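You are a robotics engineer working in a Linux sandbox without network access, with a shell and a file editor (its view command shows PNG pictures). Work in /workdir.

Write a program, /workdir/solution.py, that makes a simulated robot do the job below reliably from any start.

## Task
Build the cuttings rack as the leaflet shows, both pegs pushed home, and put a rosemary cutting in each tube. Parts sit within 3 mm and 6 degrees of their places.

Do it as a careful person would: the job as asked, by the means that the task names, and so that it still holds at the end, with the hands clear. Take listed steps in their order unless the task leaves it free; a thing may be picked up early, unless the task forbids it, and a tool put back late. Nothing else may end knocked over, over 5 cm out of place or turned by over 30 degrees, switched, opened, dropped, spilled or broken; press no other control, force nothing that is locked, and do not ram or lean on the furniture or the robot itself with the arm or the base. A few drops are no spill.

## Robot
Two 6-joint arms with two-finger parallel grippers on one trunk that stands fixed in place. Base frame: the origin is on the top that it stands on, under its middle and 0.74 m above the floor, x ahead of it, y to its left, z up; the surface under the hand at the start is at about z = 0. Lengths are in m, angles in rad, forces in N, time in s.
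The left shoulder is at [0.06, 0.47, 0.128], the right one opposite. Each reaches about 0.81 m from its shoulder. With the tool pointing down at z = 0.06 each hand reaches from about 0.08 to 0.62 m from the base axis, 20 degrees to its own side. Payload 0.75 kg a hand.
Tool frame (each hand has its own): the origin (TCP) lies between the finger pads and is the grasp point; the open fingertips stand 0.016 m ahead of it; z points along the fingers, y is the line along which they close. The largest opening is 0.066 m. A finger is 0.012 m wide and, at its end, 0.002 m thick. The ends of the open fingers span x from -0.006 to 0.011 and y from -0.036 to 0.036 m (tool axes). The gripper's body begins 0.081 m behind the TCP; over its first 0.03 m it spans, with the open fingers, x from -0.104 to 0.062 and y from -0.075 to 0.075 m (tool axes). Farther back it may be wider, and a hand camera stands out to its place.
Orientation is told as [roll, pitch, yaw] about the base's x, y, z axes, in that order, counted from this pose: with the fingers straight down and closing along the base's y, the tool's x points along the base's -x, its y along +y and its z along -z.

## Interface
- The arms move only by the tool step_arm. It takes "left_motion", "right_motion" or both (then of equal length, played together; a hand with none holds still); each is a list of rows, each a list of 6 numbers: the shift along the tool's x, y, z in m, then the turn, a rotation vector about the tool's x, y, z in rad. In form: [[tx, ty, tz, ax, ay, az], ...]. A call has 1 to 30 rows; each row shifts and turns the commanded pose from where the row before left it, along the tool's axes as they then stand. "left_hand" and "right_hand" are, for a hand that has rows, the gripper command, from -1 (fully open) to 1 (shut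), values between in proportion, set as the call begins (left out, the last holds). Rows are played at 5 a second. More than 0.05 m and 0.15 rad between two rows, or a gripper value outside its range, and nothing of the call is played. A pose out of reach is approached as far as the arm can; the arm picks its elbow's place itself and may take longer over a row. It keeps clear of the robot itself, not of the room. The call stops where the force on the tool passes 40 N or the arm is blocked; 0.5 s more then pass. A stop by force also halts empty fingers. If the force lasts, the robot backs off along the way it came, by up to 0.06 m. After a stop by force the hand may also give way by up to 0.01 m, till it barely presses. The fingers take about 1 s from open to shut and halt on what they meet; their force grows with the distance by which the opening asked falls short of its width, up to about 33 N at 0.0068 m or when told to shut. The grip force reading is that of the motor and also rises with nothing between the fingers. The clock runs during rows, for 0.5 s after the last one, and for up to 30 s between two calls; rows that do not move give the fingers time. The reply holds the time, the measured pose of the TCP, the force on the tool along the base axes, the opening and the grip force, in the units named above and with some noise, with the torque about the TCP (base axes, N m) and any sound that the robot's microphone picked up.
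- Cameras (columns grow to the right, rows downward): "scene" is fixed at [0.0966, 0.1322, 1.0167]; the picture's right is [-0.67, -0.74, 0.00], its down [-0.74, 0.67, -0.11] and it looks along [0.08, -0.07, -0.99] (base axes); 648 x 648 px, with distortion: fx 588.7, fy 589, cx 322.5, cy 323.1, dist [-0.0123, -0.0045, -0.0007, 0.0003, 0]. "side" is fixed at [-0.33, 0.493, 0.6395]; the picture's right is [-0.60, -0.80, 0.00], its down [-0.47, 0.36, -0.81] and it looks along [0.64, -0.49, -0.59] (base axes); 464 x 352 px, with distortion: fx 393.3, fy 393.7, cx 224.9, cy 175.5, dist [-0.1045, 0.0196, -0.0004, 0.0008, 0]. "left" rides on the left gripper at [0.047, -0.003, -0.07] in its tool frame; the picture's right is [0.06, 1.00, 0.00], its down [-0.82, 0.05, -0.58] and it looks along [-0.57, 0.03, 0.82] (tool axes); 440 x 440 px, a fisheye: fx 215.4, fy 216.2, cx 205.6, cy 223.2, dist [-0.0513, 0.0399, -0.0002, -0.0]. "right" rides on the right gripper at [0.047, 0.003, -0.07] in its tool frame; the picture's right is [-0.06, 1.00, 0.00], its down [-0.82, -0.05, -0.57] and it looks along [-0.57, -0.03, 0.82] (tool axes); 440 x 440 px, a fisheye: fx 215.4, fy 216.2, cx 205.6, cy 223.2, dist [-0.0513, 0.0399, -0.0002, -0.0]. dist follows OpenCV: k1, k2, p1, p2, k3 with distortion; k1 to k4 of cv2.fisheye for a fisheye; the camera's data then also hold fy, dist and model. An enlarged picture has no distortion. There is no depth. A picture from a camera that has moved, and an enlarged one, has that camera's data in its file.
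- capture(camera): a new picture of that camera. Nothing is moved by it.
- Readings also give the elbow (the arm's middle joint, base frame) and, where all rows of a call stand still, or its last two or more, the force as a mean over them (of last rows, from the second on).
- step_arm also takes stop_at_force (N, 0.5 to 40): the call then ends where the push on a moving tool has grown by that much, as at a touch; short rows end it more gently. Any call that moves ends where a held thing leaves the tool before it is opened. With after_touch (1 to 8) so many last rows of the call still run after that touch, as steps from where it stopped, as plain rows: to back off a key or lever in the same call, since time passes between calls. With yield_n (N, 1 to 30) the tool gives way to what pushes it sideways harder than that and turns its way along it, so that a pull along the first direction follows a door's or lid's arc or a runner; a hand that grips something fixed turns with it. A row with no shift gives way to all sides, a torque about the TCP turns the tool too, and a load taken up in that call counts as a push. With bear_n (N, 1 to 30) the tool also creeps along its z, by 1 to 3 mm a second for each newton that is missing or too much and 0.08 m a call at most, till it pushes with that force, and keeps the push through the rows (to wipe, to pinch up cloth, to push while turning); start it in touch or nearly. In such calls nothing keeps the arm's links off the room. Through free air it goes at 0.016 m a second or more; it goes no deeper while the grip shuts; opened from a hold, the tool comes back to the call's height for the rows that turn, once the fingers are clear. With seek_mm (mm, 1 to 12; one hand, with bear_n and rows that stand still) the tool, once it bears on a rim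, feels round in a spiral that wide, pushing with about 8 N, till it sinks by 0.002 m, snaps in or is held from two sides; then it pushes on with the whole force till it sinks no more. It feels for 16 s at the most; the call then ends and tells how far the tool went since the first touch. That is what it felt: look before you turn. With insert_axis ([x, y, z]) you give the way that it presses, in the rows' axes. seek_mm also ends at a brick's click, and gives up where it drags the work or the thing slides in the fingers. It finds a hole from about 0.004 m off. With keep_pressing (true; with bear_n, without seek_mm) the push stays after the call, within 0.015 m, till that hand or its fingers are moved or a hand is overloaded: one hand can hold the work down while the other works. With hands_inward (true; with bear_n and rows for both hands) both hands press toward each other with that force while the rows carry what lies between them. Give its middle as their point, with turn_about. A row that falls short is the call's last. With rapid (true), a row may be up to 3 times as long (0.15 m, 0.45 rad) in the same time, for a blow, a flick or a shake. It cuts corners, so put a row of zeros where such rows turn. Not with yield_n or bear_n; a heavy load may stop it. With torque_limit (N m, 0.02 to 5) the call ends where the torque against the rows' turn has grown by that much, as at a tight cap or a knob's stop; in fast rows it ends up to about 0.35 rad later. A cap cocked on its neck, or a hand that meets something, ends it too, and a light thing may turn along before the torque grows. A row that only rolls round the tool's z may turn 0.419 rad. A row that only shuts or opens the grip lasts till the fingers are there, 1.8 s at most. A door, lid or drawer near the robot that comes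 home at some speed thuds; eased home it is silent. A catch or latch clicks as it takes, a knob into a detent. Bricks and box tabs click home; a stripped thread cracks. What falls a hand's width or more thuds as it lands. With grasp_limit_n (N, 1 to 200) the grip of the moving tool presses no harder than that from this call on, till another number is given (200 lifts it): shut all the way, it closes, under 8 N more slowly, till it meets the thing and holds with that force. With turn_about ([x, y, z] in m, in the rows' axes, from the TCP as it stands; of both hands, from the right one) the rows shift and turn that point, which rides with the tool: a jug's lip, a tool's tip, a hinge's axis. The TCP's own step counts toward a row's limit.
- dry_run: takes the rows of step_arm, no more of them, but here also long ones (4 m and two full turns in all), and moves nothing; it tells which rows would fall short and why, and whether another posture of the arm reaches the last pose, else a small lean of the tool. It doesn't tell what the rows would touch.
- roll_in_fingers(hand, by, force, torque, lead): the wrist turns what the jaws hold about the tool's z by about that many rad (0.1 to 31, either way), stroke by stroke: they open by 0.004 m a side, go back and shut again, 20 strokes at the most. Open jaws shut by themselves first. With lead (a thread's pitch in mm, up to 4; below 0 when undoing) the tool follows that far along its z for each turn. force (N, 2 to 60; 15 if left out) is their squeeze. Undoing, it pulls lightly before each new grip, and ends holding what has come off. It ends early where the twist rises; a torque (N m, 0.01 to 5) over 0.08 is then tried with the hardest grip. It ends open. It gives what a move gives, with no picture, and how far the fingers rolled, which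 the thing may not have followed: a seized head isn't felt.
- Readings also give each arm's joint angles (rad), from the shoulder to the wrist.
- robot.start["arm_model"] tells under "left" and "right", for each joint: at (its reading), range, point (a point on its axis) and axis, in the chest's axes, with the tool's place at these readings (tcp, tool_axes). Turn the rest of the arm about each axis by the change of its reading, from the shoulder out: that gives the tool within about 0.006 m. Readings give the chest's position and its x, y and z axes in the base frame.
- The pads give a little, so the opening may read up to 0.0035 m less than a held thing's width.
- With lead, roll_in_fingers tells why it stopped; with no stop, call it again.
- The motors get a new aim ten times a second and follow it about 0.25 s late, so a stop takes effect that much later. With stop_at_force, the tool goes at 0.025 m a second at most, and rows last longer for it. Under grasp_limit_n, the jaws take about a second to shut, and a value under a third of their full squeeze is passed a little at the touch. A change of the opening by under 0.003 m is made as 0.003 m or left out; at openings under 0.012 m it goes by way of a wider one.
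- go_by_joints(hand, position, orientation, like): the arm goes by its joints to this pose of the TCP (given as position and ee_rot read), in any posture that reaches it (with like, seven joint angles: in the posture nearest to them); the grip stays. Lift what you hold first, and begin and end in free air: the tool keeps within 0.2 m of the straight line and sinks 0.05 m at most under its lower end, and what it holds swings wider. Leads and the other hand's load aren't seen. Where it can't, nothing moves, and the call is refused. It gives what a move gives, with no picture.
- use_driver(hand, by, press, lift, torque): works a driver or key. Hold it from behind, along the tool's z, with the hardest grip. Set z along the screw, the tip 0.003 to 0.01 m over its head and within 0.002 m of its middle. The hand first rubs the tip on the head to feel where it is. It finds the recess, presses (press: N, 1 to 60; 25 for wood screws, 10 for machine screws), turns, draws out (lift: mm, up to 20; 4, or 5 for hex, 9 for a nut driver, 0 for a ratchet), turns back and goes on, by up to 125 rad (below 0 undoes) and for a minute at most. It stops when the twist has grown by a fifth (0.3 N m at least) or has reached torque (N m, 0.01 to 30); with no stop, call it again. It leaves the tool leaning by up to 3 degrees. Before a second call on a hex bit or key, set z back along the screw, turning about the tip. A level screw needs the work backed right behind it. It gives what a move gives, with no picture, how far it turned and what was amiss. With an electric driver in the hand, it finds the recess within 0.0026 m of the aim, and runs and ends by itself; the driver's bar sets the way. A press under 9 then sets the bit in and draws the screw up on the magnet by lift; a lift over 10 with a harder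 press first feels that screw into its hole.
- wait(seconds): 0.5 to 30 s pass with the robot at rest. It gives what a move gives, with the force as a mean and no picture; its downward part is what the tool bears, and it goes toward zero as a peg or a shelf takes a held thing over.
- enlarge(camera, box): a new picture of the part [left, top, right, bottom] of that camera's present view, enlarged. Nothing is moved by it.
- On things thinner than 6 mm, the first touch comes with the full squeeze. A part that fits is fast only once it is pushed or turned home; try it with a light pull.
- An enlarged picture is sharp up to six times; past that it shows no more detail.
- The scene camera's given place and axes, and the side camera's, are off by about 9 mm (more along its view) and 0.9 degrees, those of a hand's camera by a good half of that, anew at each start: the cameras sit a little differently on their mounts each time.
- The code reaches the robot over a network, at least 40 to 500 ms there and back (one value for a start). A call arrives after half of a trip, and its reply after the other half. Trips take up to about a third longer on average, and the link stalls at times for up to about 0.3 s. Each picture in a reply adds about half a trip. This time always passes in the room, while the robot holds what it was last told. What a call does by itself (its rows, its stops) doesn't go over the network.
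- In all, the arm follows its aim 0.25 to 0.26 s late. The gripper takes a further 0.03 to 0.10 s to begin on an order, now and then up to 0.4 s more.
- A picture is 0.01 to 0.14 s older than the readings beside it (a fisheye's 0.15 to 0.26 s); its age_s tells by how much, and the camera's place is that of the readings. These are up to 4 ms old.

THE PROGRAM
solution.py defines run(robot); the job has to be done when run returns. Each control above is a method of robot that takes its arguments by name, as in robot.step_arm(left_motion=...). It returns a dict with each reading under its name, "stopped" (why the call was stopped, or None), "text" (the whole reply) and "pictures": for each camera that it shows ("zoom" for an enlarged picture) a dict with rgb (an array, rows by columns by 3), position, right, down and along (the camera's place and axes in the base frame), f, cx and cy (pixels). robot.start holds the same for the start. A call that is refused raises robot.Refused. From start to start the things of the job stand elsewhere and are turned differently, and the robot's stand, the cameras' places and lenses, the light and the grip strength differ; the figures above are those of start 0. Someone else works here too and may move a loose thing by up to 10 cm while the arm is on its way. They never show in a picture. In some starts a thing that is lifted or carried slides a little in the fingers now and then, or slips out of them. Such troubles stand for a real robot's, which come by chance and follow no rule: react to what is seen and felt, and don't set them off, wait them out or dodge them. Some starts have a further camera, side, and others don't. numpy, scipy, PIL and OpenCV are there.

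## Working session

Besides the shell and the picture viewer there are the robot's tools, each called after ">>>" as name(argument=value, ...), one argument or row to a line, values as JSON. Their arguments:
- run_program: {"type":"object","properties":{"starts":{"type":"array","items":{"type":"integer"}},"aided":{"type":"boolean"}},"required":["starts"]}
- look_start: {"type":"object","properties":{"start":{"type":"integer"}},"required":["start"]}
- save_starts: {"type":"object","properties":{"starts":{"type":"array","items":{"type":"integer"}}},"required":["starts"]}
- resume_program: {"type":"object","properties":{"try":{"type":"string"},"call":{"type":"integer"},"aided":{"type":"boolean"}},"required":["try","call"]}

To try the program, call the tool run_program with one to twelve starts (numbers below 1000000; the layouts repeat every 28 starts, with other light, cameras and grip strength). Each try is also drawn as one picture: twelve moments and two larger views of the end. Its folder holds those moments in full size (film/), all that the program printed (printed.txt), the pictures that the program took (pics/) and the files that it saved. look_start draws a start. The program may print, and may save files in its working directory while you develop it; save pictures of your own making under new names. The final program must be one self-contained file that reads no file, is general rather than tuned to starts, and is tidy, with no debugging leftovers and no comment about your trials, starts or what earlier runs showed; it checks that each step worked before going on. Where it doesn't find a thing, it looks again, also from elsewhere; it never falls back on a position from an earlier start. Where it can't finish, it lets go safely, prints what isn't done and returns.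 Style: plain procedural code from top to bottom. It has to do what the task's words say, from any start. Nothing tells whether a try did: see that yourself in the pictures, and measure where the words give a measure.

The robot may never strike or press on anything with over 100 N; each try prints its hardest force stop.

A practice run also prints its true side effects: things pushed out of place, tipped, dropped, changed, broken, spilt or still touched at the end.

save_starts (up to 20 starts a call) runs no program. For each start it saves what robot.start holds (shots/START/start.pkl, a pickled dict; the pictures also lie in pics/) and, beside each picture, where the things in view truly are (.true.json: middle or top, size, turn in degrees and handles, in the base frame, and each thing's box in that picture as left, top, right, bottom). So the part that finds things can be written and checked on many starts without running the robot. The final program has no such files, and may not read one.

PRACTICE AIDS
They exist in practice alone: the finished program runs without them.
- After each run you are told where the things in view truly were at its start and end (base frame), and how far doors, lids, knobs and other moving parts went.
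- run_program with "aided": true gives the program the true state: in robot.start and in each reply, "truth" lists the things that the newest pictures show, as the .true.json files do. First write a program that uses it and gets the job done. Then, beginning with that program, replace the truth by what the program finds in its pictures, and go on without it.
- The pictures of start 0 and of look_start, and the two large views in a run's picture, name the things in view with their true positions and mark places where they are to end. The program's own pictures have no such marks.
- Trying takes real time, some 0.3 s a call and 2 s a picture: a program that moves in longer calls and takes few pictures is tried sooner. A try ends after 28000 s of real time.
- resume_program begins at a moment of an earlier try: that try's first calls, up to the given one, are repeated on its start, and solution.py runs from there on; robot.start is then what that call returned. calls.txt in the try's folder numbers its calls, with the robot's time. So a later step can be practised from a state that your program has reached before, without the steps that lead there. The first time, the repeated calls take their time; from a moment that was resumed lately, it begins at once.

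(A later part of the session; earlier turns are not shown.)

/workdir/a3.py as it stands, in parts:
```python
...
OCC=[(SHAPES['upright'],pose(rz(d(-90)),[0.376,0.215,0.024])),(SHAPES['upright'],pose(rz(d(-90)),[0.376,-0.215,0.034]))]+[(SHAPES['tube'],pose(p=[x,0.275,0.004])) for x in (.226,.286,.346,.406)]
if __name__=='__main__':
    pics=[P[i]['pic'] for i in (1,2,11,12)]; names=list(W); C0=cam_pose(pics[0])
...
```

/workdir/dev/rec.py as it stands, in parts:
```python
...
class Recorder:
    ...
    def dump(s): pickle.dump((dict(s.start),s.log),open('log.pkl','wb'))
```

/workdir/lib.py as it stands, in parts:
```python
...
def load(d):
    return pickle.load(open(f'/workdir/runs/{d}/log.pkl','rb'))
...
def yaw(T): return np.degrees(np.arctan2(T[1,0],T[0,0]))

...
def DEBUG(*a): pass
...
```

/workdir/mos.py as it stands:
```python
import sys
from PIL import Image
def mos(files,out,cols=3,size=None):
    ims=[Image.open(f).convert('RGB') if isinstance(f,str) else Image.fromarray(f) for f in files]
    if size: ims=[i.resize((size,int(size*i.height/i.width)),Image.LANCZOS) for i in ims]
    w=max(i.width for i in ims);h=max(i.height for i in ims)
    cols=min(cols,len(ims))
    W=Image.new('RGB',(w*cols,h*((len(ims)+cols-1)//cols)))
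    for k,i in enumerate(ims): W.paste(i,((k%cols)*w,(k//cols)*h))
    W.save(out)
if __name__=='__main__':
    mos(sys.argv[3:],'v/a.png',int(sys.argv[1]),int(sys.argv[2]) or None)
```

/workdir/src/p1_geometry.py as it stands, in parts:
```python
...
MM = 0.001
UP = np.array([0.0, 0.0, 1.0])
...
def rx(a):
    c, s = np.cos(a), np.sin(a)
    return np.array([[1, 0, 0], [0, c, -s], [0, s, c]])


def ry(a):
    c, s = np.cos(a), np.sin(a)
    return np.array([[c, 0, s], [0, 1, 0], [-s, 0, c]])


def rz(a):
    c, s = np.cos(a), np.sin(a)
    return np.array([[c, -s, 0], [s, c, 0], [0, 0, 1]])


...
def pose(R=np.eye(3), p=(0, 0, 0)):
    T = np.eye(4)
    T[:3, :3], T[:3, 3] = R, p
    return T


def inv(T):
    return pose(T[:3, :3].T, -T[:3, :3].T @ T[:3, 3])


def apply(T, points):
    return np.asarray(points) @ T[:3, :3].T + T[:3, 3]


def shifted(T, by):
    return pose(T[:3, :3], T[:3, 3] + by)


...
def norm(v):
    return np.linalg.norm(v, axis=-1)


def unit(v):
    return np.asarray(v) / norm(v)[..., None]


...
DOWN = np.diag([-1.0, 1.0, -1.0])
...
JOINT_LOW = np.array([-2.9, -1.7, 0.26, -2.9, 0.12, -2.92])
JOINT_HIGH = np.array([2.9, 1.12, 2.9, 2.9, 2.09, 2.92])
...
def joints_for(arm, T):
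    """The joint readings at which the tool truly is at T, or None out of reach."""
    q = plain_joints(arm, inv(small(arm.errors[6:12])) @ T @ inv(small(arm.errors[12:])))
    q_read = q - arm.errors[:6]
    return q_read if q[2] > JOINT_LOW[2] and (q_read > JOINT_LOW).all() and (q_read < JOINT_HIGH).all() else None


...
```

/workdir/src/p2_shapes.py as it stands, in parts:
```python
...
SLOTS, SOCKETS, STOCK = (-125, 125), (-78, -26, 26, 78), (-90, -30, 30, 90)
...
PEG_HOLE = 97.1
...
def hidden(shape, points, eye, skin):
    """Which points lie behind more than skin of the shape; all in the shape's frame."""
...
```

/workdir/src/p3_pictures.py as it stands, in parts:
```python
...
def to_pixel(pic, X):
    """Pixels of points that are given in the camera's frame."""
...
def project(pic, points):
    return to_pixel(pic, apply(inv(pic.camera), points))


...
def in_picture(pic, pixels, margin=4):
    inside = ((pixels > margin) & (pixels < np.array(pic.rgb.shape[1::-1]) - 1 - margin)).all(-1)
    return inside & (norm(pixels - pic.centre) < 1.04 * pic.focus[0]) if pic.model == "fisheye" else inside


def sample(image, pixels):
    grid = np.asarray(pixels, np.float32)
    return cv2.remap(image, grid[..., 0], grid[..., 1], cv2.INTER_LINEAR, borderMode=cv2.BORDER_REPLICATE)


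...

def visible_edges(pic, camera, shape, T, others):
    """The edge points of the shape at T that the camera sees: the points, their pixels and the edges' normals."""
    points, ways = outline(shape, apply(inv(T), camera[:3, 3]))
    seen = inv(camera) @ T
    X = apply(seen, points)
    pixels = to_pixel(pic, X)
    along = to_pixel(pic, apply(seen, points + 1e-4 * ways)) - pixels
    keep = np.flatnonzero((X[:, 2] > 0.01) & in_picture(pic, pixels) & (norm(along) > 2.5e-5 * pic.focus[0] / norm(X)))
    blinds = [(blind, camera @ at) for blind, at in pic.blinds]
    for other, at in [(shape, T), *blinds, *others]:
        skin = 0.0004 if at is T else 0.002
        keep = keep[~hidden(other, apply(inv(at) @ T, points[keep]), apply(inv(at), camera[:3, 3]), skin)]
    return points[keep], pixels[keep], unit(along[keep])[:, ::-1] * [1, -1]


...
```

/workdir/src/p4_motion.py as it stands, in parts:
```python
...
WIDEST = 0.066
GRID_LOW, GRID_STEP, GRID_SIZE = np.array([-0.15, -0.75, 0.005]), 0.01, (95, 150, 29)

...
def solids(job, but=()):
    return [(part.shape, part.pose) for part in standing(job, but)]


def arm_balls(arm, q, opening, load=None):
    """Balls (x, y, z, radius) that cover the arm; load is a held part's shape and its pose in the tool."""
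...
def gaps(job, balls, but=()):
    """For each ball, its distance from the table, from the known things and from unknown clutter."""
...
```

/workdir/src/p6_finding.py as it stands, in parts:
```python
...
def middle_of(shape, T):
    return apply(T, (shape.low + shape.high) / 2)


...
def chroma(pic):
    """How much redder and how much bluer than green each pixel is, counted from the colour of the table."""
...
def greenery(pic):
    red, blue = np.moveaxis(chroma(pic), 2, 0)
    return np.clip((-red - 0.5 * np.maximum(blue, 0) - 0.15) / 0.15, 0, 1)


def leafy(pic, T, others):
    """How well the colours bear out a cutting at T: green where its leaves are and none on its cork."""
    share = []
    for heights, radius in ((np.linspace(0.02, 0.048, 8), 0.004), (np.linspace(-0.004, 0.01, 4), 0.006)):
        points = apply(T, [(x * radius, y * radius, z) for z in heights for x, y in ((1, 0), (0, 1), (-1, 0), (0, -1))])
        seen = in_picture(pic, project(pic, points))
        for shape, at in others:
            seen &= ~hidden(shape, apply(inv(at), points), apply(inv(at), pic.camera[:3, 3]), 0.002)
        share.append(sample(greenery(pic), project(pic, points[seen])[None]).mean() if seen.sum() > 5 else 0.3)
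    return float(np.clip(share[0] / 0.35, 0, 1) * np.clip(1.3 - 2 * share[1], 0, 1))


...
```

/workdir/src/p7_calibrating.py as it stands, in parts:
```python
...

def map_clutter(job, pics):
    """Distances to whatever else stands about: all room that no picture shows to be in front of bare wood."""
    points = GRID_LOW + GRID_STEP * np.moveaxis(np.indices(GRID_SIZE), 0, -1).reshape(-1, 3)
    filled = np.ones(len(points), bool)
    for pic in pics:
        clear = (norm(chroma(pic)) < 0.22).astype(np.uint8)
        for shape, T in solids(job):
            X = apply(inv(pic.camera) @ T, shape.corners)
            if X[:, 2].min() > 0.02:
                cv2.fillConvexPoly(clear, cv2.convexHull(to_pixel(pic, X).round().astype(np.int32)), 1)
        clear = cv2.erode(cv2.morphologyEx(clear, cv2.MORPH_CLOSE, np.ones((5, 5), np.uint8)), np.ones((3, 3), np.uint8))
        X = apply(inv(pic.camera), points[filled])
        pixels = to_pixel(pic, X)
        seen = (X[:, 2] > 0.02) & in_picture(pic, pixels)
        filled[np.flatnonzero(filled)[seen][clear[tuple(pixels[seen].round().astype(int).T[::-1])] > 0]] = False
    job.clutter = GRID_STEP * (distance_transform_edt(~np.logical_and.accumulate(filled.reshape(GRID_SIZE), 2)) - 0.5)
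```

View /workdir/v/a.png

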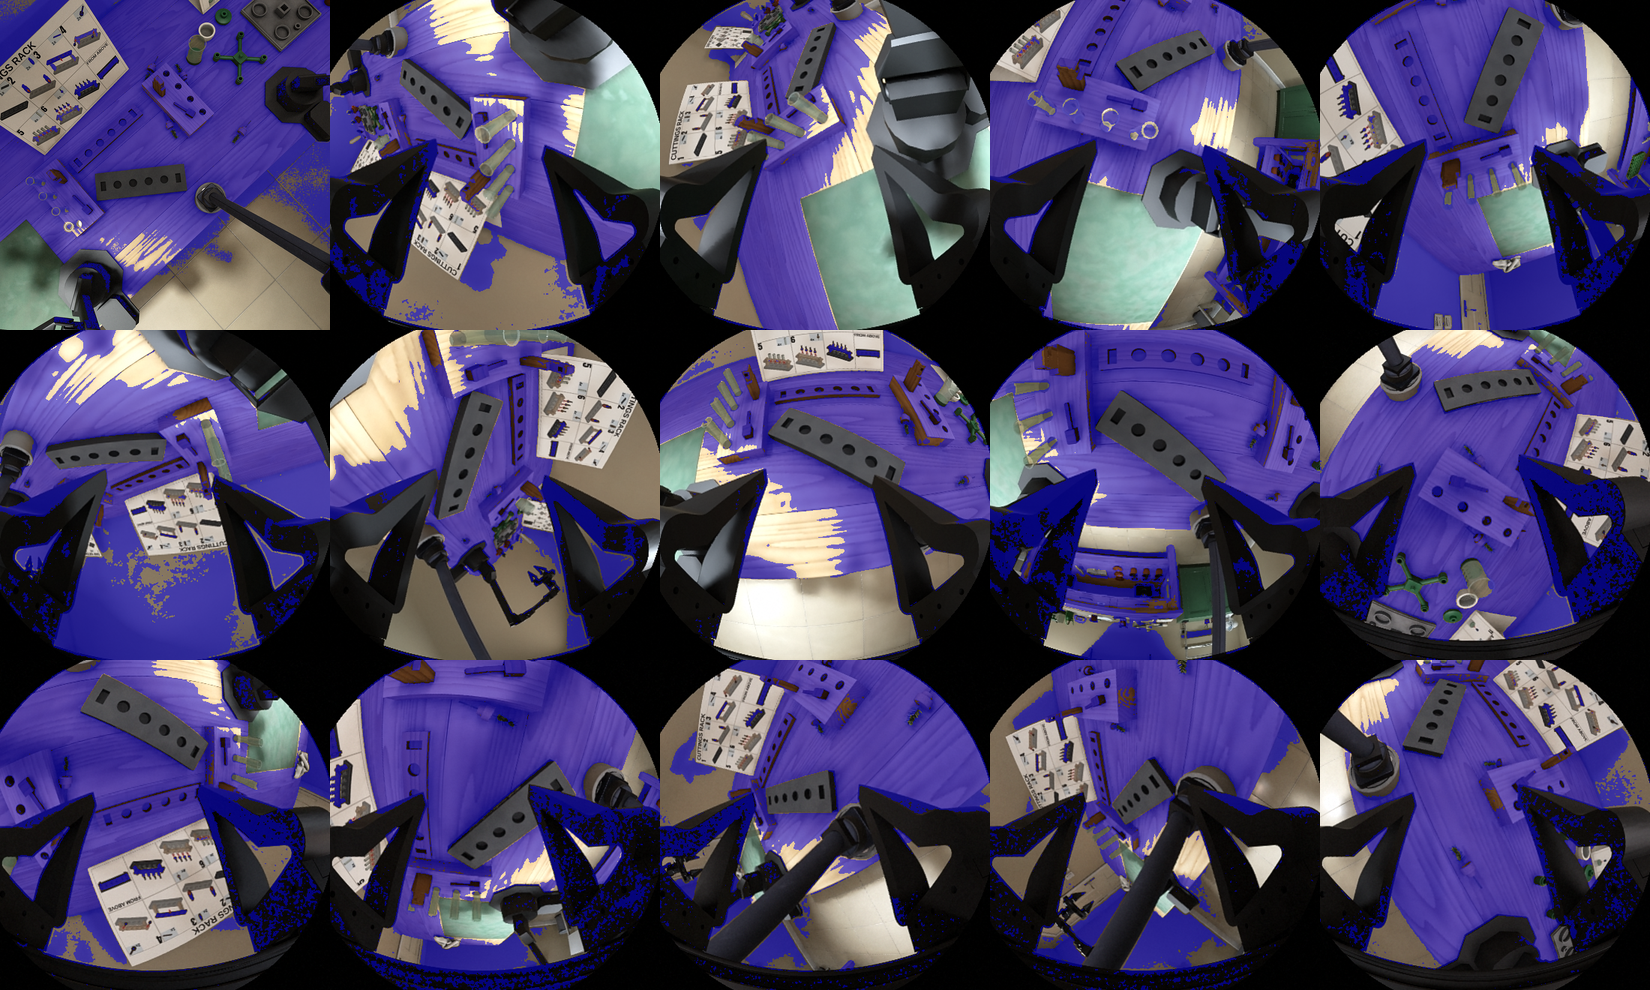

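```bash
cd /workdir; python - <<'E'
s=open('/workdir/src/p7_calibrating.py').read()
a=s.index('def map_clutter'); 
s=s[:a]+'''def map_clutter(job, pics):
    """Distances to whatever else stands about: all room that the pictures do not show in front of bare wood."""
    points = GRID_LOW + GRID_STEP * np.moveaxis(np.indices(GRID_SIZE), 0, -1).reshape(-1, 3)
    votes = np.zeros(len(points))
    for pic in pics:
        light, patch = pic.rgb.max(2), np.ones((pic.rgb.shape[0] // 130 * 2 + 1,) * 2, np.uint8)
        clear = ((norm(chroma(pic)) < 0.22) & (light > 0.25 * np.percentile(light, 75))).astype(np.uint8)
        clear = cv2.morphologyEx(clear, cv2.MORPH_OPEN, patch)
        shown = [(shape, inv(pic.camera) @ T, 1) for shape, T in solids(job)] + [(*blind, 0) for blind in pic.blinds]
        for shape, T, value in shown:
            X = apply(T, shape.corners)
            if X[:, 2].min() > 0.02 or value == 0:
                cv2.fillConvexPoly(clear, cv2.convexHull(to_pixel(pic, X).round().astype(np.int32)), value)
        clear = cv2.erode(cv2.morphologyEx(clear, cv2.MORPH_CLOSE, patch), np.ones((3, 3), np.uint8))
        pixels = project(pic, points)
        seen = in_picture(pic, pixels)
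        votes[seen] += clear[tuple(pixels[seen].round().astype(int).T[::-1])] * (1 if pic.blinds else 2)
    filled = np.logical_and.accumulate(votes.reshape(GRID_SIZE) < 2, 2)
    job.clutter = GRID_STEP * (distance_transform_edt(~filled) - 0.5)


'''
open('/workdir/src/p7_calibrating.py','w').write(s)
E
cat > c5.py <<'E'
from lib import *
ims=[]
for d in sys.argv[1:]:
    job,P=pickle.load(open(f'/tmp/job_{d}.pkl','rb'))
    t=time.time(); map_clutter(job,P); print(time.time()-t)
    h=(job.clutter<0).sum(2); ims.append(cv2.applyColorMap(cv2.resize((h[::-1,::-1]*8.7).astype(np.uint8),None,fx=5,fy=5,interpolation=0),cv2.COLORMAP_TURBO)[...,::-1])
    pickle.dump((job,P),open(f'/tmp/job_{d}.pkl','wb'))
mos(ims,'v/a.png',2)
E
python c5.py 010_start0 010_start1
```

```text
1.1082398891448975
1.2623796463012695
```

View /workdir/v/a.png

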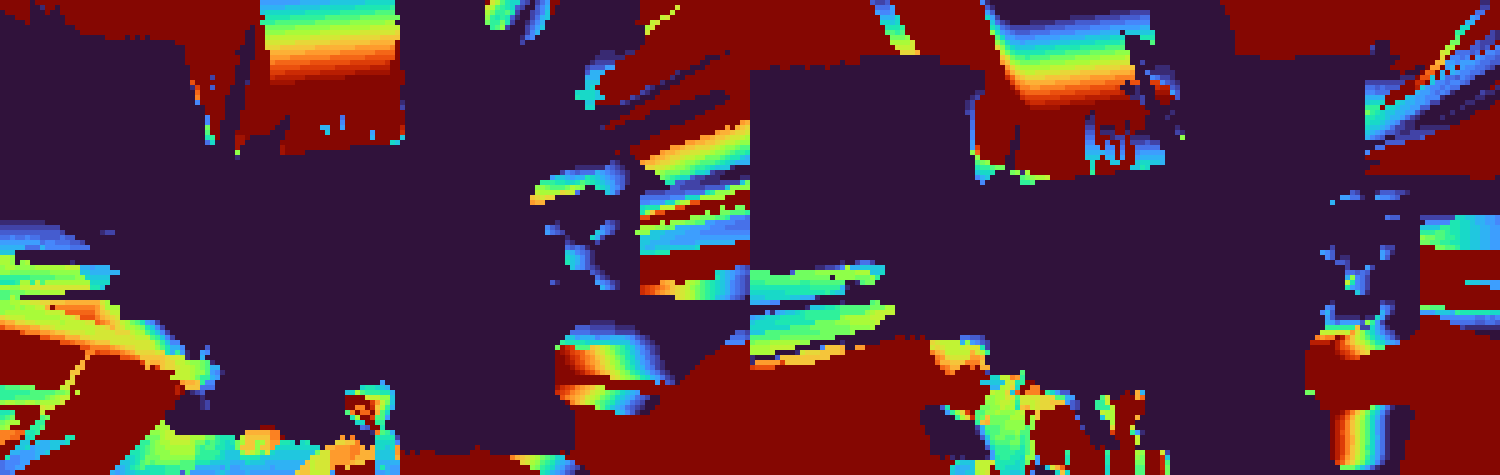

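```bash
cd /workdir; cat > c6.py <<'E'
from lib import *
ims=[]
for d in ('010_start0','010_start1'):
    job,P=pickle.load(open(f'/tmp/job_{d}.pkl','rb'))
    for pic in (P[0],P[1],P[12],P[16]):
        r,b=np.moveaxis(chroma(pic),2,0)
        im=pic.rgb.copy(); light=pic.rgb.max(2)
        pale=np.clip((light-190.0)/60,0,1)*0.3
        m=(r>-0.11-pale)&(r<0.35)&(b<0.16+pale)&(b-r*-1<0.15+0.5*pale)&(light>0.25*np.percentile(light,75))
        im[m]=im[m]//2+np.uint8([0,0,120]); ims.append(im)
mos(ims,'v/a.png',4,420)
E
python c6.py
```

```text
(no output)
```

View /workdir/v/a.png

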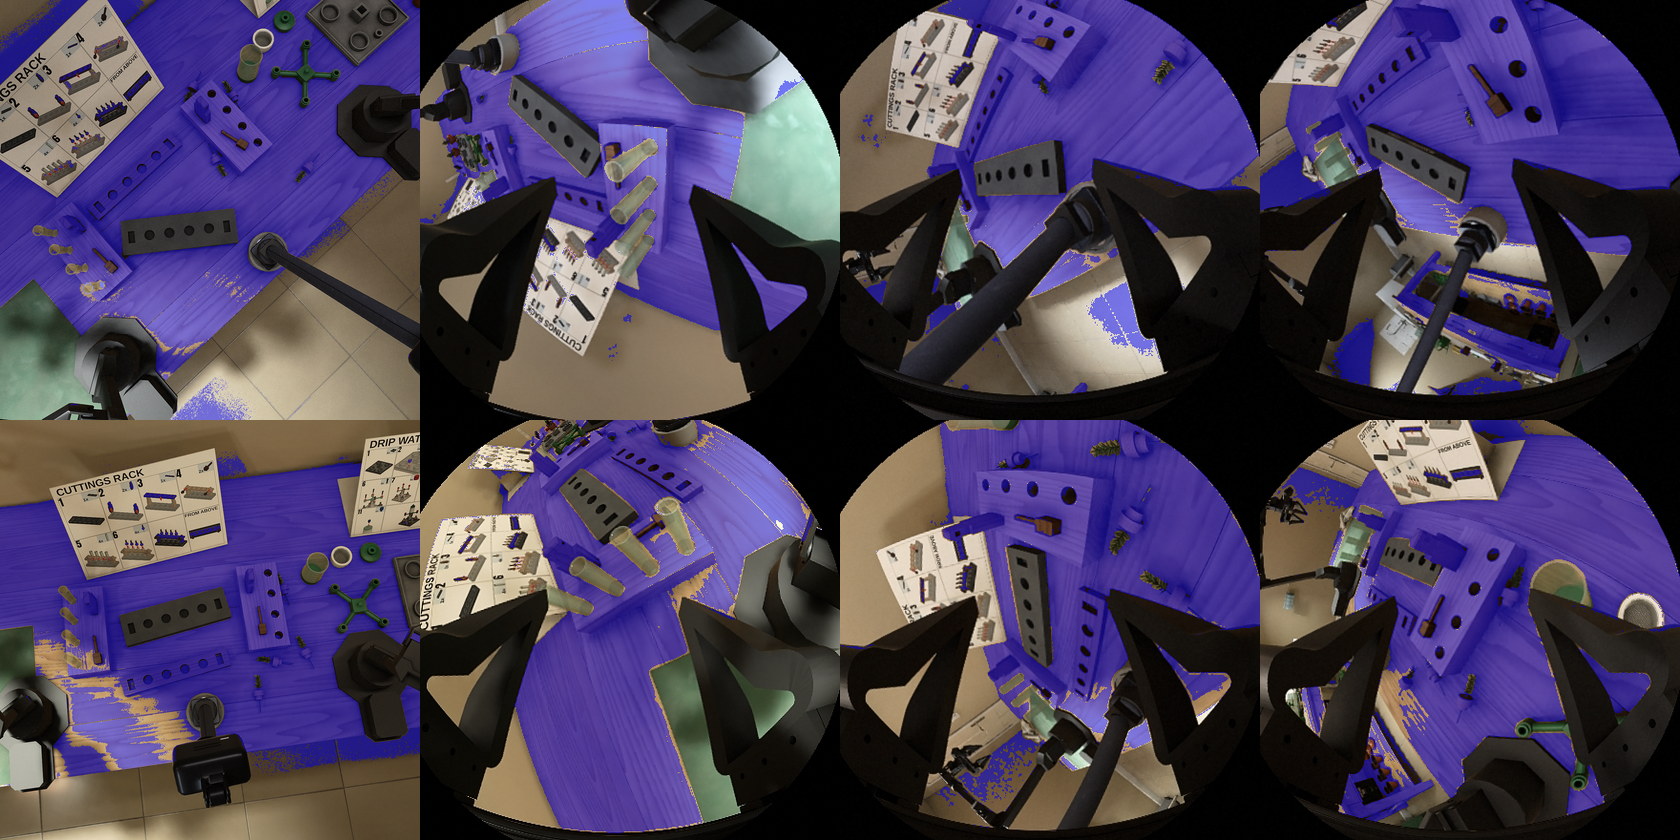

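```bash
cd /workdir; python - <<'E'
s=open('/workdir/src/p7_calibrating.py').read()
s=s.replace('''        clear = ((norm(chroma(pic)) < 0.22) & (light > 0.25 * np.percentile(light, 75))).astype(np.uint8)
        clear = cv2.morphologyEx(clear, cv2.MORPH_OPEN, patch)
''','''        (red, blue), glare = np.moveaxis(chroma(pic), 2, 0), np.clip((light - 170.0) / 230, 0, 1)
        clear = (red > -0.11 - glare) & (blue < 0.16 + glare) & (light > 0.25 * np.percentile(light, 75))
        clear = cv2.morphologyEx(clear.astype(np.uint8), cv2.MORPH_OPEN, patch)
''')
s+='''def face_the_lettering(job, pics):
    """Turns the base's frame so that its lettered side, from which the leaflet shows the pegs going in, is at -y."""
    contrast = {-1: [], 1: []}
    for pic in pics:
        eye = apply(inv(job.base.pose), pic.camera[:3, 3])
        side = int(np.sign(eye[1]))
        face = np.array([(x, 0.045 * side, z) for x in np.arange(-0.07, 0.07, 0.001) for z in np.arange(0.007, 0.018, 0.002)])
        points = apply(job.base.pose, face)
        seen = in_sight(pic, points, solids(job, [job.base]))
        if seen.mean() > 0.6 and side * unit(eye - face.mean(0))[1] > 0.3:
            light = sample(pic.rgb.mean(2, dtype=np.float32), project(pic, points[seen])[None]) + 10
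            contrast[side].append(np.percentile(light, 92) / np.percentile(light, 25))
    DEBUG('letters', contrast)
    near, far = (np.median(contrast[side] + [1.35]) for side in (-1, 1))
    if far > near:
        job.base.pose = job.base.pose @ pose(rz(np.pi))


'''
open('/workdir/src/p7_calibrating.py','w').write(s)
s=open('/workdir/src/p3_pictures.py').read()
s=s.replace('''def visible_edges(''','''def in_sight(pic, points, others):
    """Which points the picture shows, with neither the fingers nor the other things in the way."""
    seen = in_picture(pic, project(pic, points))
    for shape, T in [*((blind, pic.camera @ at) for blind, at in pic.blinds), *others]:
        seen &= ~hidden(shape, apply(inv(T), points), apply(inv(T), pic.camera[:3, 3]), 0.002)
    return seen


def visible_edges(''')
open('/workdir/src/p3_pictures.py','w').write(s)
s=open('/workdir/src/p6_finding.py').read()
s=s.replace('''        seen = in_picture(pic, project(pic, points))
        for shape, at in others:
            seen &= ~hidden(shape, apply(inv(at), points), apply(inv(at), pic.camera[:3, 3]), 0.002)
''','''        seen = in_sight(pic, points, others)
''')
open('/workdir/src/p6_finding.py','w').write(s)
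s=open('/workdir/src/p4_motion.py').read()
s=s.replace("np.array([-0.15, -0.75, 0.005]), 0.01, (95, 150, 29)","np.array([0.18, -0.6, 0.005]), 0.01, (55, 115, 29)")
open('/workdir/src/p4_motion.py','w').write(s)
E
cat > c5.py <<'E'
import lib
from lib import *
ims=[]
for d in sys.argv[1:]:
    job,P=pickle.load(open(f'/tmp/job_{d}.pkl','rb')); job.base=job.parts[0]
    t=time.time(); map_clutter(job,P); print(time.time()-t)
    lib.DEBUG=lambda k,c: print({s:np.round(v,2) for s,v in c.items()})
    face_the_lettering(job,P); print(yaw(job.base.pose),[t['yaw'] for t in load(d)[0]['truth'] if 'slate' in t['name']])
    h=(job.clutter<0).sum(2); ims.append(cv2.applyColorMap(cv2.resize((h[::-1,::-1]*8.7).astype(np.uint8),None,fx=5,fy=5,interpolation=0),cv2.COLORMAP_TURBO)[...,::-1])
    pickle.dump((job,P),open(f'/tmp/job_{d}.pkl','wb'))
mos(ims,'v/a.png',2)
E
python c5.py 010_start0 010_start1
```

```text
0.5529022216796875
{-1: array([1.45, 1.79, 1.46, 1.9 ], dtype=float32), 1: array([1.1 , 1.08, 1.09, 1.06, 1.11], dtype=float32)}
54.50049285712046 [54.0]
0.4934353828430176
{-1: array([1.08, 1.1 ], dtype=float32), 1: array([], dtype=float64)}
98.59157770698404 [98.0]
```

View /workdir/v/a.png

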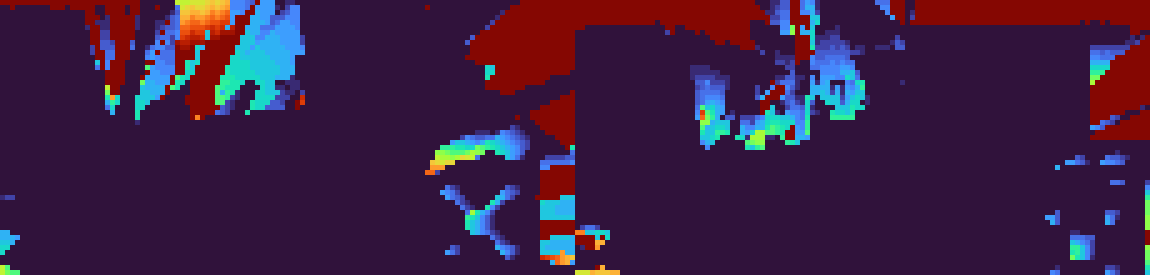

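```bash
cd /workdir; python - <<'E'
s=open('/workdir/src/p7_calibrating.py').read()
s=s.replace('''        (red, blue), glare = np.moveaxis(chroma(pic), 2, 0), np.clip((light - 170.0) / 230, 0, 1)
        clear = (red > -0.11 - glare) & (blue < 0.16 + glare) & (light > 0.25 * np.percentile(light, 75))
''','''        red, blue = np.moveaxis(chroma(pic), 2, 0)
        clear = (red > -0.1) & (blue < 0.14) & (light > 0.25 * np.percentile(light, 75))
''')
open('/workdir/src/p7_calibrating.py','w').write(s)
E
python c5.py 010_start0 010_start1 >/dev/null
```

```text
(no output)
```

View /workdir/v/a.png

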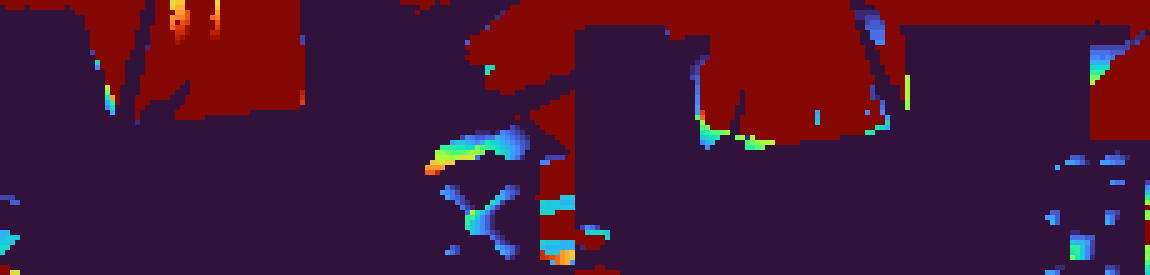

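```bash
cd /workdir; cat > c6.py <<'E'
from lib import *
ims=[]
d='010_start1'
job,P=pickle.load(open(f'/tmp/job_{d}.pkl','rb')); S=load(d)[0]
print([(t['name'],t['centre'],t['size']) for t in pickle.load(open('shots/1/start.pkl','rb')).get('truth',[]) if 'tank' in t['name']])
import json
for f in glob.glob('shots/1/pics/*.true.json'):
    print([(t['name'],t['centre'],t['size']) for t in json.load(open(f)) if 'tank' in t['name']])
c=np.array([0.405,-0.405,0.05])
for pic in P:
    u=project(pic,c)
    if in_picture(pic,u):
        r,b=np.moveaxis(chroma(pic),2,0); light=pic.rgb.max(2)
        m=(r>-0.1)&(b<0.14)&(light>0.25*np.percentile(light,75)); im=pic.rgb.copy(); im[m]=im[m]//2+np.uint8([0,0,120])
        h=int(0.09*pic.focus[0]/norm(c-pic.camera[:3,3]))
        ims.append(np.hstack([cv2.resize(cv2.getRectSubPix(x,(2*h,2*h),tuple(map(float,u))),(160,160)) for x in (pic.rgb,im)]))
mos(ims,'v/a.png',4)
E
python c6.py
```

```text
[]Traceback (most recent call last):
  File "/workdir/c6.py", line 8, in <module>
    print([(t['name'],t['centre'],t['size']) for t in json.load(open(f)) if 'tank' in t['name']])
                                                                                      ~^^^^^^^^
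TypeError: string indices must be integers, not 'str'
```

View /workdir/v/a.png

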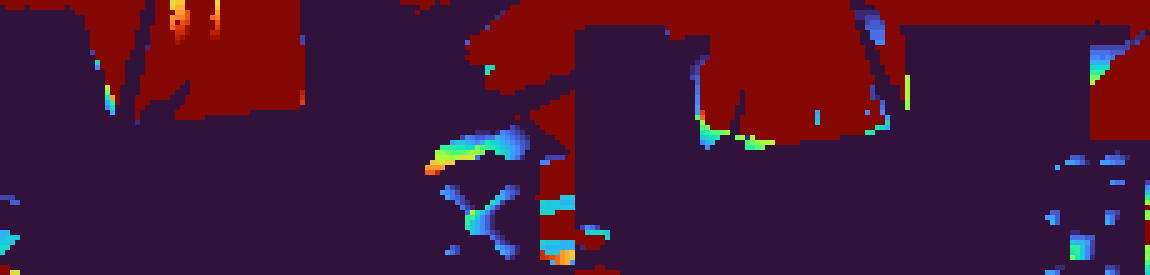

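```bash
cd /workdir; python - <<'E'
import json
d=json.load(open('shots/1/pics/000_scene.true.json')); print(type(d),list(d)[:5])
E
sed -i '/^print(\[(t/d;/^import json/d;/^for f in glob/d;/json.load/d' c6.py; python c6.py
```

```text
<class 'dict'> ['time_s', 'things']
```

View /workdir/v/a.png

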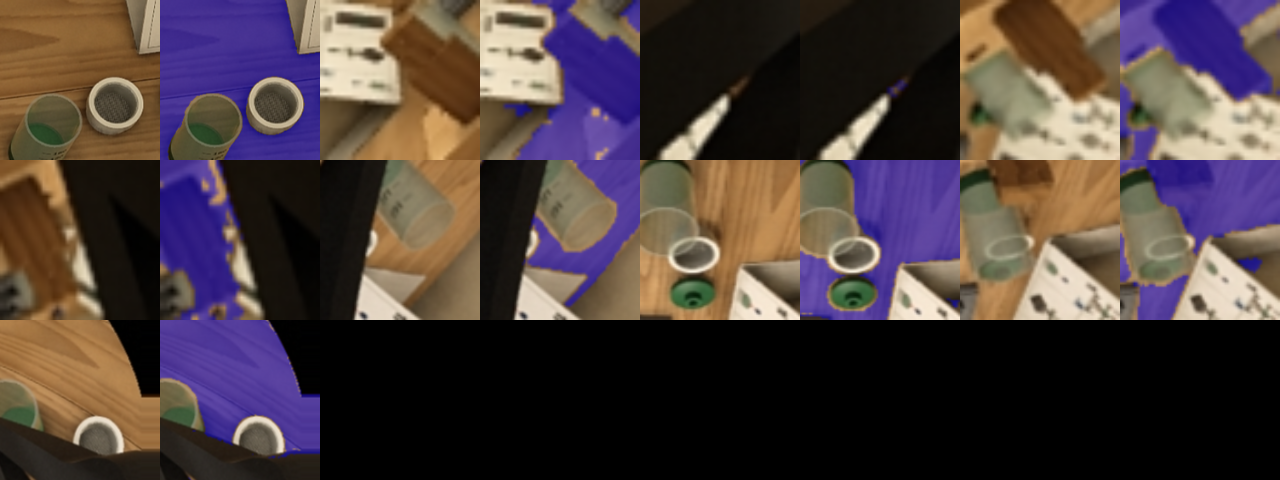

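```bash
cd /workdir; python - <<'E'
s=open('/workdir/src/p7_calibrating.py').read()
a=s.index('def map_clutter'); b=s.index('def face_the_lettering')
s=s[:a]+'''def free_depth(job, pic):
    """For each pixel, how far the view is known to be free: to the bare table, to a known part or not at all."""
    light, (red, blue) = pic.rgb.max(2), np.moveaxis(chroma(pic), 2, 0)
    wood = (red > -0.1) & (blue < 0.14) & (light > 0.25 * np.percentile(light, 75))
    patch = np.ones((pic.rgb.shape[0] // 130 * 2 + 1,) * 2, np.uint8)
    depth = cv2.morphologyEx(9 * wood.astype(np.float32), cv2.MORPH_OPEN, patch)
    parts = [apply(inv(pic.camera) @ T, shape.corners) for shape, T in solids(job)]
    covers = sorted([(norm(X).max() + GRID_STEP, X) for X in parts if X[:, 2].min() > 0.02], key=lambda cover: -cover[0])
    for far, X in covers + [(0.0, apply(T, shape.corners)) for shape, T in pic.blinds]:
        cv2.fillConvexPoly(depth, cv2.convexHull(to_pixel(pic, X).round().astype(np.int32)), far)
    return cv2.erode(cv2.morphologyEx(depth, cv2.MORPH_CLOSE, patch), np.ones((3, 3), np.uint8))


def map_clutter(job, pics):
    """Distances to whatever else stands on the table: all room that the pictures do not show to be free."""
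    points = GRID_LOW + GRID_STEP * np.moveaxis(np.indices(GRID_SIZE), 0, -1).reshape(-1, 3)
    votes = np.zeros(len(points))
    for pic in pics:
        pixels = project(pic, points)
        seen = in_picture(pic, pixels)
        free = free_depth(job, pic)[tuple(pixels[seen].round().astype(int).T[::-1])]
        votes[seen] += (norm(points[seen] - pic.camera[:3, 3]) < free) * (1 if pic.blinds else 2)
    filled = np.logical_and.accumulate(votes.reshape(GRID_SIZE) < 2, 2)
    job.clutter = GRID_STEP * (distance_transform_edt(~filled) - 0.5)


'''+s[b:]
open('/workdir/src/p7_calibrating.py','w').write(s)
E
python c5.py 010_start0 010_start1 >/dev/null
```

```text
(no output)
```

View /workdir/v/a.png

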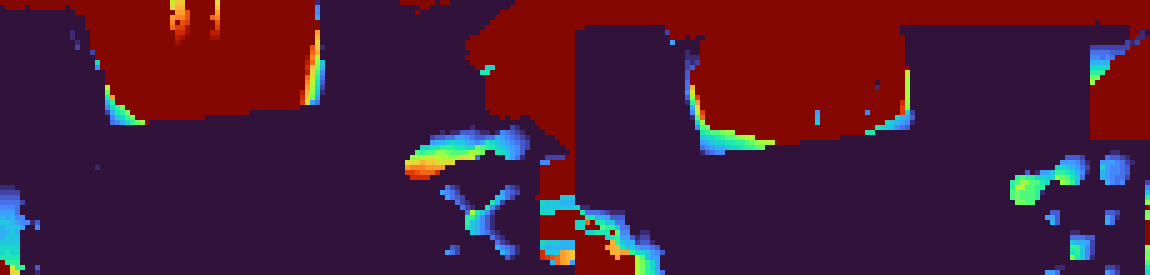

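```bash
cd /workdir; python - <<'E'
s=open('/workdir/src/p7_calibrating.py').read()
s=s.replace("job.clutter = GRID_STEP * (distance_transform_edt(~filled) - 0.5)","job.clutter = GRID_STEP * np.where(filled, 0.5 - distance_transform_edt(filled), distance_transform_edt(~filled) - 0.5)")
open('/workdir/src/p7_calibrating.py','w').write(s)
E
cat > src/p8_planning.py <<'E'
# ---------------------------------------------------------------- planning

def grip(width, closing, height, reach, lean, cost):
    """A way to hold a part. The fingers close at that height on its axis and their tips reach so far past it.

    All in mm and degrees. With closing and lean at 0 they close along the part's y and point along its -z.
    """
    turn, pad = rz(np.radians(closing)) @ DOWN @ ry(np.radians(lean)), np.array([3.5, 0, 16 - reach]) * MM
    return Record(width=width * MM, pad=pad, in_tool=inv(pose(turn, UP * height * MM - turn @ pad)), cost=cost)


LEANS = range(-90, 91, 15)
GRIPS = {
    "upright": [grip(16, 90, 96, 13, lean, (lean / 50) ** 2) for lean in LEANS]
    + [grip(46, 0, 60, 3, lean, 3) for lean in LEANS if abs(lean) > 30],
    "rail": [grip(50, 0, 8 + abs(lean) / 12, 4.5, lean, (lean / 35) ** 2) for lean in LEANS if abs(lean) < 60],
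    "peg": [grip(20, 0, 15, 5.5, lean, ((abs(lean) - 90) / 40) ** 2 + 0.2 * (lean > 0))
            for lean in range(-135, 136, 15) if abs(lean) > 30],
    "tube": [grip(25, 0, 110, 10 - abs(lean) / 20, lean, (lean / 70) ** 2) for lean in LEANS],
    "cutting": [grip(29, 0, 7, 6.5, lean, ((abs(lean) - 45) / 60) ** 2) for lean in LEANS],
}
TURNS = {"upright": 2, "rail": 2, "peg": 4, "tube": 24, "cutting": 24}
LOOK_BACK, HOVER = 0.06, 0.025


def place(kind, at, depth, mouth, into, turn=np.eye(3)):
    """A place in the base's frame. The part goes in by depth; its close fit begins at mouth, both in mm."""
    return Record(kind=kind, pose=pose(turn, np.array(at) * MM), depth=depth * MM, mouth=mouth * MM, into=into, part=None)


def rack_places():
    return ([place("upright", (x, 0, 8), 16, 16, "base") for x in SLOTS] + [place("rail", (0, 0, 84), 37, 37, "upright")]
            + [place("peg", (x, -25, 8 + PEG_HOLE), 42, 42, "upright", rx(np.pi / 2)) for x in SLOTS]
            + [place("tube", (x, 0, 8), 92, 92, "rail") for x in SOCKETS]
            + [place("cutting", (x, 0, 133), 44, 10, "tube") for x in SOCKETS])


def backed(T, by):
    return shifted(T, -T[:3, 2] * by)


def way_out(part):
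    """The shift that frees a loose part: straight up, and farther if it stands in a hole."""
    return UP * (0.03 + (0.046 if part.pose[2, 2] > 0.9 and part.kind != "rail" else 0.01))


def stations(arm, poses):
    """Joint angles for tool poses along one move and how awkward they are, or None if the arm cannot do it well."""
    postures = []
    for T in poses:
        q = joints_for(arm, T)
        if q is None or q[2] < 0.5 or q[4] < 0.25 or (q - JOINT_LOW).min() < 0.06 or (JOINT_HIGH - q).min() < 0.04:
            return None
        postures.append(q)
    return (max(map(strain, postures)), postures) if np.ptp(postures, axis=0).max() < 1 else None


def crowding(job, arm, postures, opening, but):
    """The cost of how near the arm comes to other things; infinite if it would touch one."""
    balls = np.vstack([arm_balls(arm, q, opening) for q in postures])
    (table, known, clutter), body = gaps(job, balls, but), balls[:, 3] > 0
    near = np.minimum(table[body].min(), known[body].min()), known[~body].min()
    if near[0] < 0.004 or near[1] < 0.001 or table.min() < 0.0012:
        return np.inf
    return 2 * (1 - min(near[0] / 0.02, 1)) ** 2 + 2 * (1 - min(near[1] / 0.007, 1)) ** 2 + (1 - min(clutter.min() / 0.015, 1)) ** 2


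def cheapest(job, arm, options, width, limit):
    """The best of some moves (tool poses, the part's pose, extra cost, parts to leave out), with its finger opening."""
    reachable = [(found[0] + extra, found[1], T, but) for poses, T, extra, but in options if (found := stations(arm, poses))]
    best = Record(cost=limit, pose=None)
    for cost, postures, T, but in sorted(reachable, key=lambda option: option[0]):
        for room, tight in ((0.016, 0), (0.01, 0.3), (0.006, 1)):
            if cost + tight < best.cost:
                total = cost + tight + crowding(job, arm, postures, min(width + room, WIDEST), but)
                if total < best.cost:
                    best = Record(cost=total, pose=T, opening=min(width + room, WIDEST), parts=but)
    return best


def turned(kind, T):
    """All the poses in which a part looks the same."""
    return [T @ pose(rz(2 * np.pi * k / TURNS[kind])) for k in range(TURNS[kind])]


def picks(parts, hold):
    for part in parts:
        for T in turned(part.kind, part.pose):
            tool = T @ inv(hold.in_tool)
            if tool[2, 2] < -0.1 and abs(tool[2, 1]) < 0.72:
                poses = [tool, backed(tool, 0.025), backed(tool, LOOK_BACK), shifted(tool, way_out(part))]
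                yield poses, T, 3 * tool[2, 1] ** 2 + part.misses, [part]


def puts(kind, goals, in_tool):
    for goal, way_in, extra in goals:
        for T in turned(kind, goal):
            tool = T @ inv(in_tool)
            if tool[2, 2] < 0.2:
                yield [tool, shifted(tool, way_in / 2), shifted(tool, way_in), backed(tool, LOOK_BACK)], T, extra, []


def plan(job, parts, goals, limit=30.0):
    """The best arm and grip to take one of the parts to one of the goals (pose, shift to start from, extra cost)."""
    best, kind = Record(cost=limit, arm=None), parts[0].kind
    for hold in sorted(GRIPS[kind], key=lambda hold: hold.cost):
        for arm in job.arms:
            if hold.cost < best.cost:
                put = cheapest(job, arm, puts(kind, goals, hold.in_tool), hold.width, best.cost - hold.cost)
                if put.pose is not None:
                    pick = cheapest(job, arm, picks(parts, hold), hold.width, best.cost - hold.cost - put.cost)
                    if pick.pose is not None:
                        best = Record(cost=hold.cost + put.cost + pick.cost, arm=arm, hold=hold, pick=pick, put=put)
    return best


def goal_of(job, spot):
    T = job.base.pose @ spot.pose
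    return T, T[:3, 2] * (spot.depth + HOVER), 0.0


E
cat > c7.py <<'E'
from lib import *
import json
def truth_of(n):
    out=[]
    for f in sorted(glob.glob(f'shots/{n}/pics/*.true.json')):
        for t in json.load(open(f))['things']:
            if not any(o['name']==t['name'] and norm(np.subtract(o['centre'],t['centre']))<0.004 for o in out): out.append(t)
    return out
if __name__=='__main__':
  for n in (0,1,12): print([(t['name'][-7:],t['centre'],t['yaw'],t['tilt']) for t in truth_of(n) if 'cutting' in t['name'][-7:] or 'peg' in t['name']])
E
python c7.py; python - <<'E'
from lib import *
for d in ('010_start0','010_start1'):
    job,P=pickle.load(open(f'/tmp/job_{d}.pkl','rb'))
    print([(p.kind,middle_of(p.shape,p.pose).round(3).tolist(),round(np.degrees(np.arctan2(*p.pose[1::-1,2])))) for p in job.parts if p.kind in('peg','cutting')])
E
```

```text
[('nut peg', [0.264, 0.321, 0.05], -86.0, 0), ('nut peg', [0.273, -0.132, 0.06], -75.0, 0), ('cutting', [0.272, -0.07, 0.014], -105.0, 90), ('cutting', [0.466, -0.162, 0.015], -158.0, 90), ('cutting', [0.371, -0.224, 0.015], 76.0, 90), ('cutting', [0.089, -0.241, 0.015], -172.0, 90)]
[('nut peg', [0.205, 0.269, 0.05], -86.0, 0), ('nut peg', [0.221, -0.182, 0.06], -89.0, 0), ('cutting', [0.313, -0.267, 0.014], -79.0, 90), ('cutting', [0.029, -0.15, 0.015], 85.0, 90), ('cutting', [0.123, -0.297, 0.015], 106.0, 90), ('cutting', [0.112, -0.211, 0.015], 163.0, 90)]
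[('nut peg', [0.24, 0.432, 0.05], -87.0, 0), ('nut peg', [0.255, -0.018, 0.06], -87.0, 0), ('cutting', [0.085, -0.028, 0.015], 8.0, 90), ('cutting', [0.286, -0.075, 0.055], -90.0, 0), ('cutting', [0.549, -0.038, 0.015], -106.0, 90), ('cutting', [0.176, -0.162, 0.015], -125.0, 90)]
[('peg', [0.257, 0.327, 0.05], -176), ('peg', [0.267, -0.126, 0.06], -164), ('cutting', [0.083, -0.236, 0.015], 98), ('cutting', [0.366, -0.218, 0.014], -15), ('cutting', [0.46, -0.155, 0.015], 113), ('cutting', [0.266, -0.064, 0.014], 164)]
[('peg', [0.218, -0.182, 0.06], -179), ('peg', [0.2, 0.269, 0.05], -175), ('cutting', [0.108, -0.211, 0.015], 74), ('cutting', [0.025, -0.151, 0.015], -5), ('cutting', [0.12, -0.298, 0.015], 16), ('cutting', [0.309, -0.266, 0.014], 10)]
```

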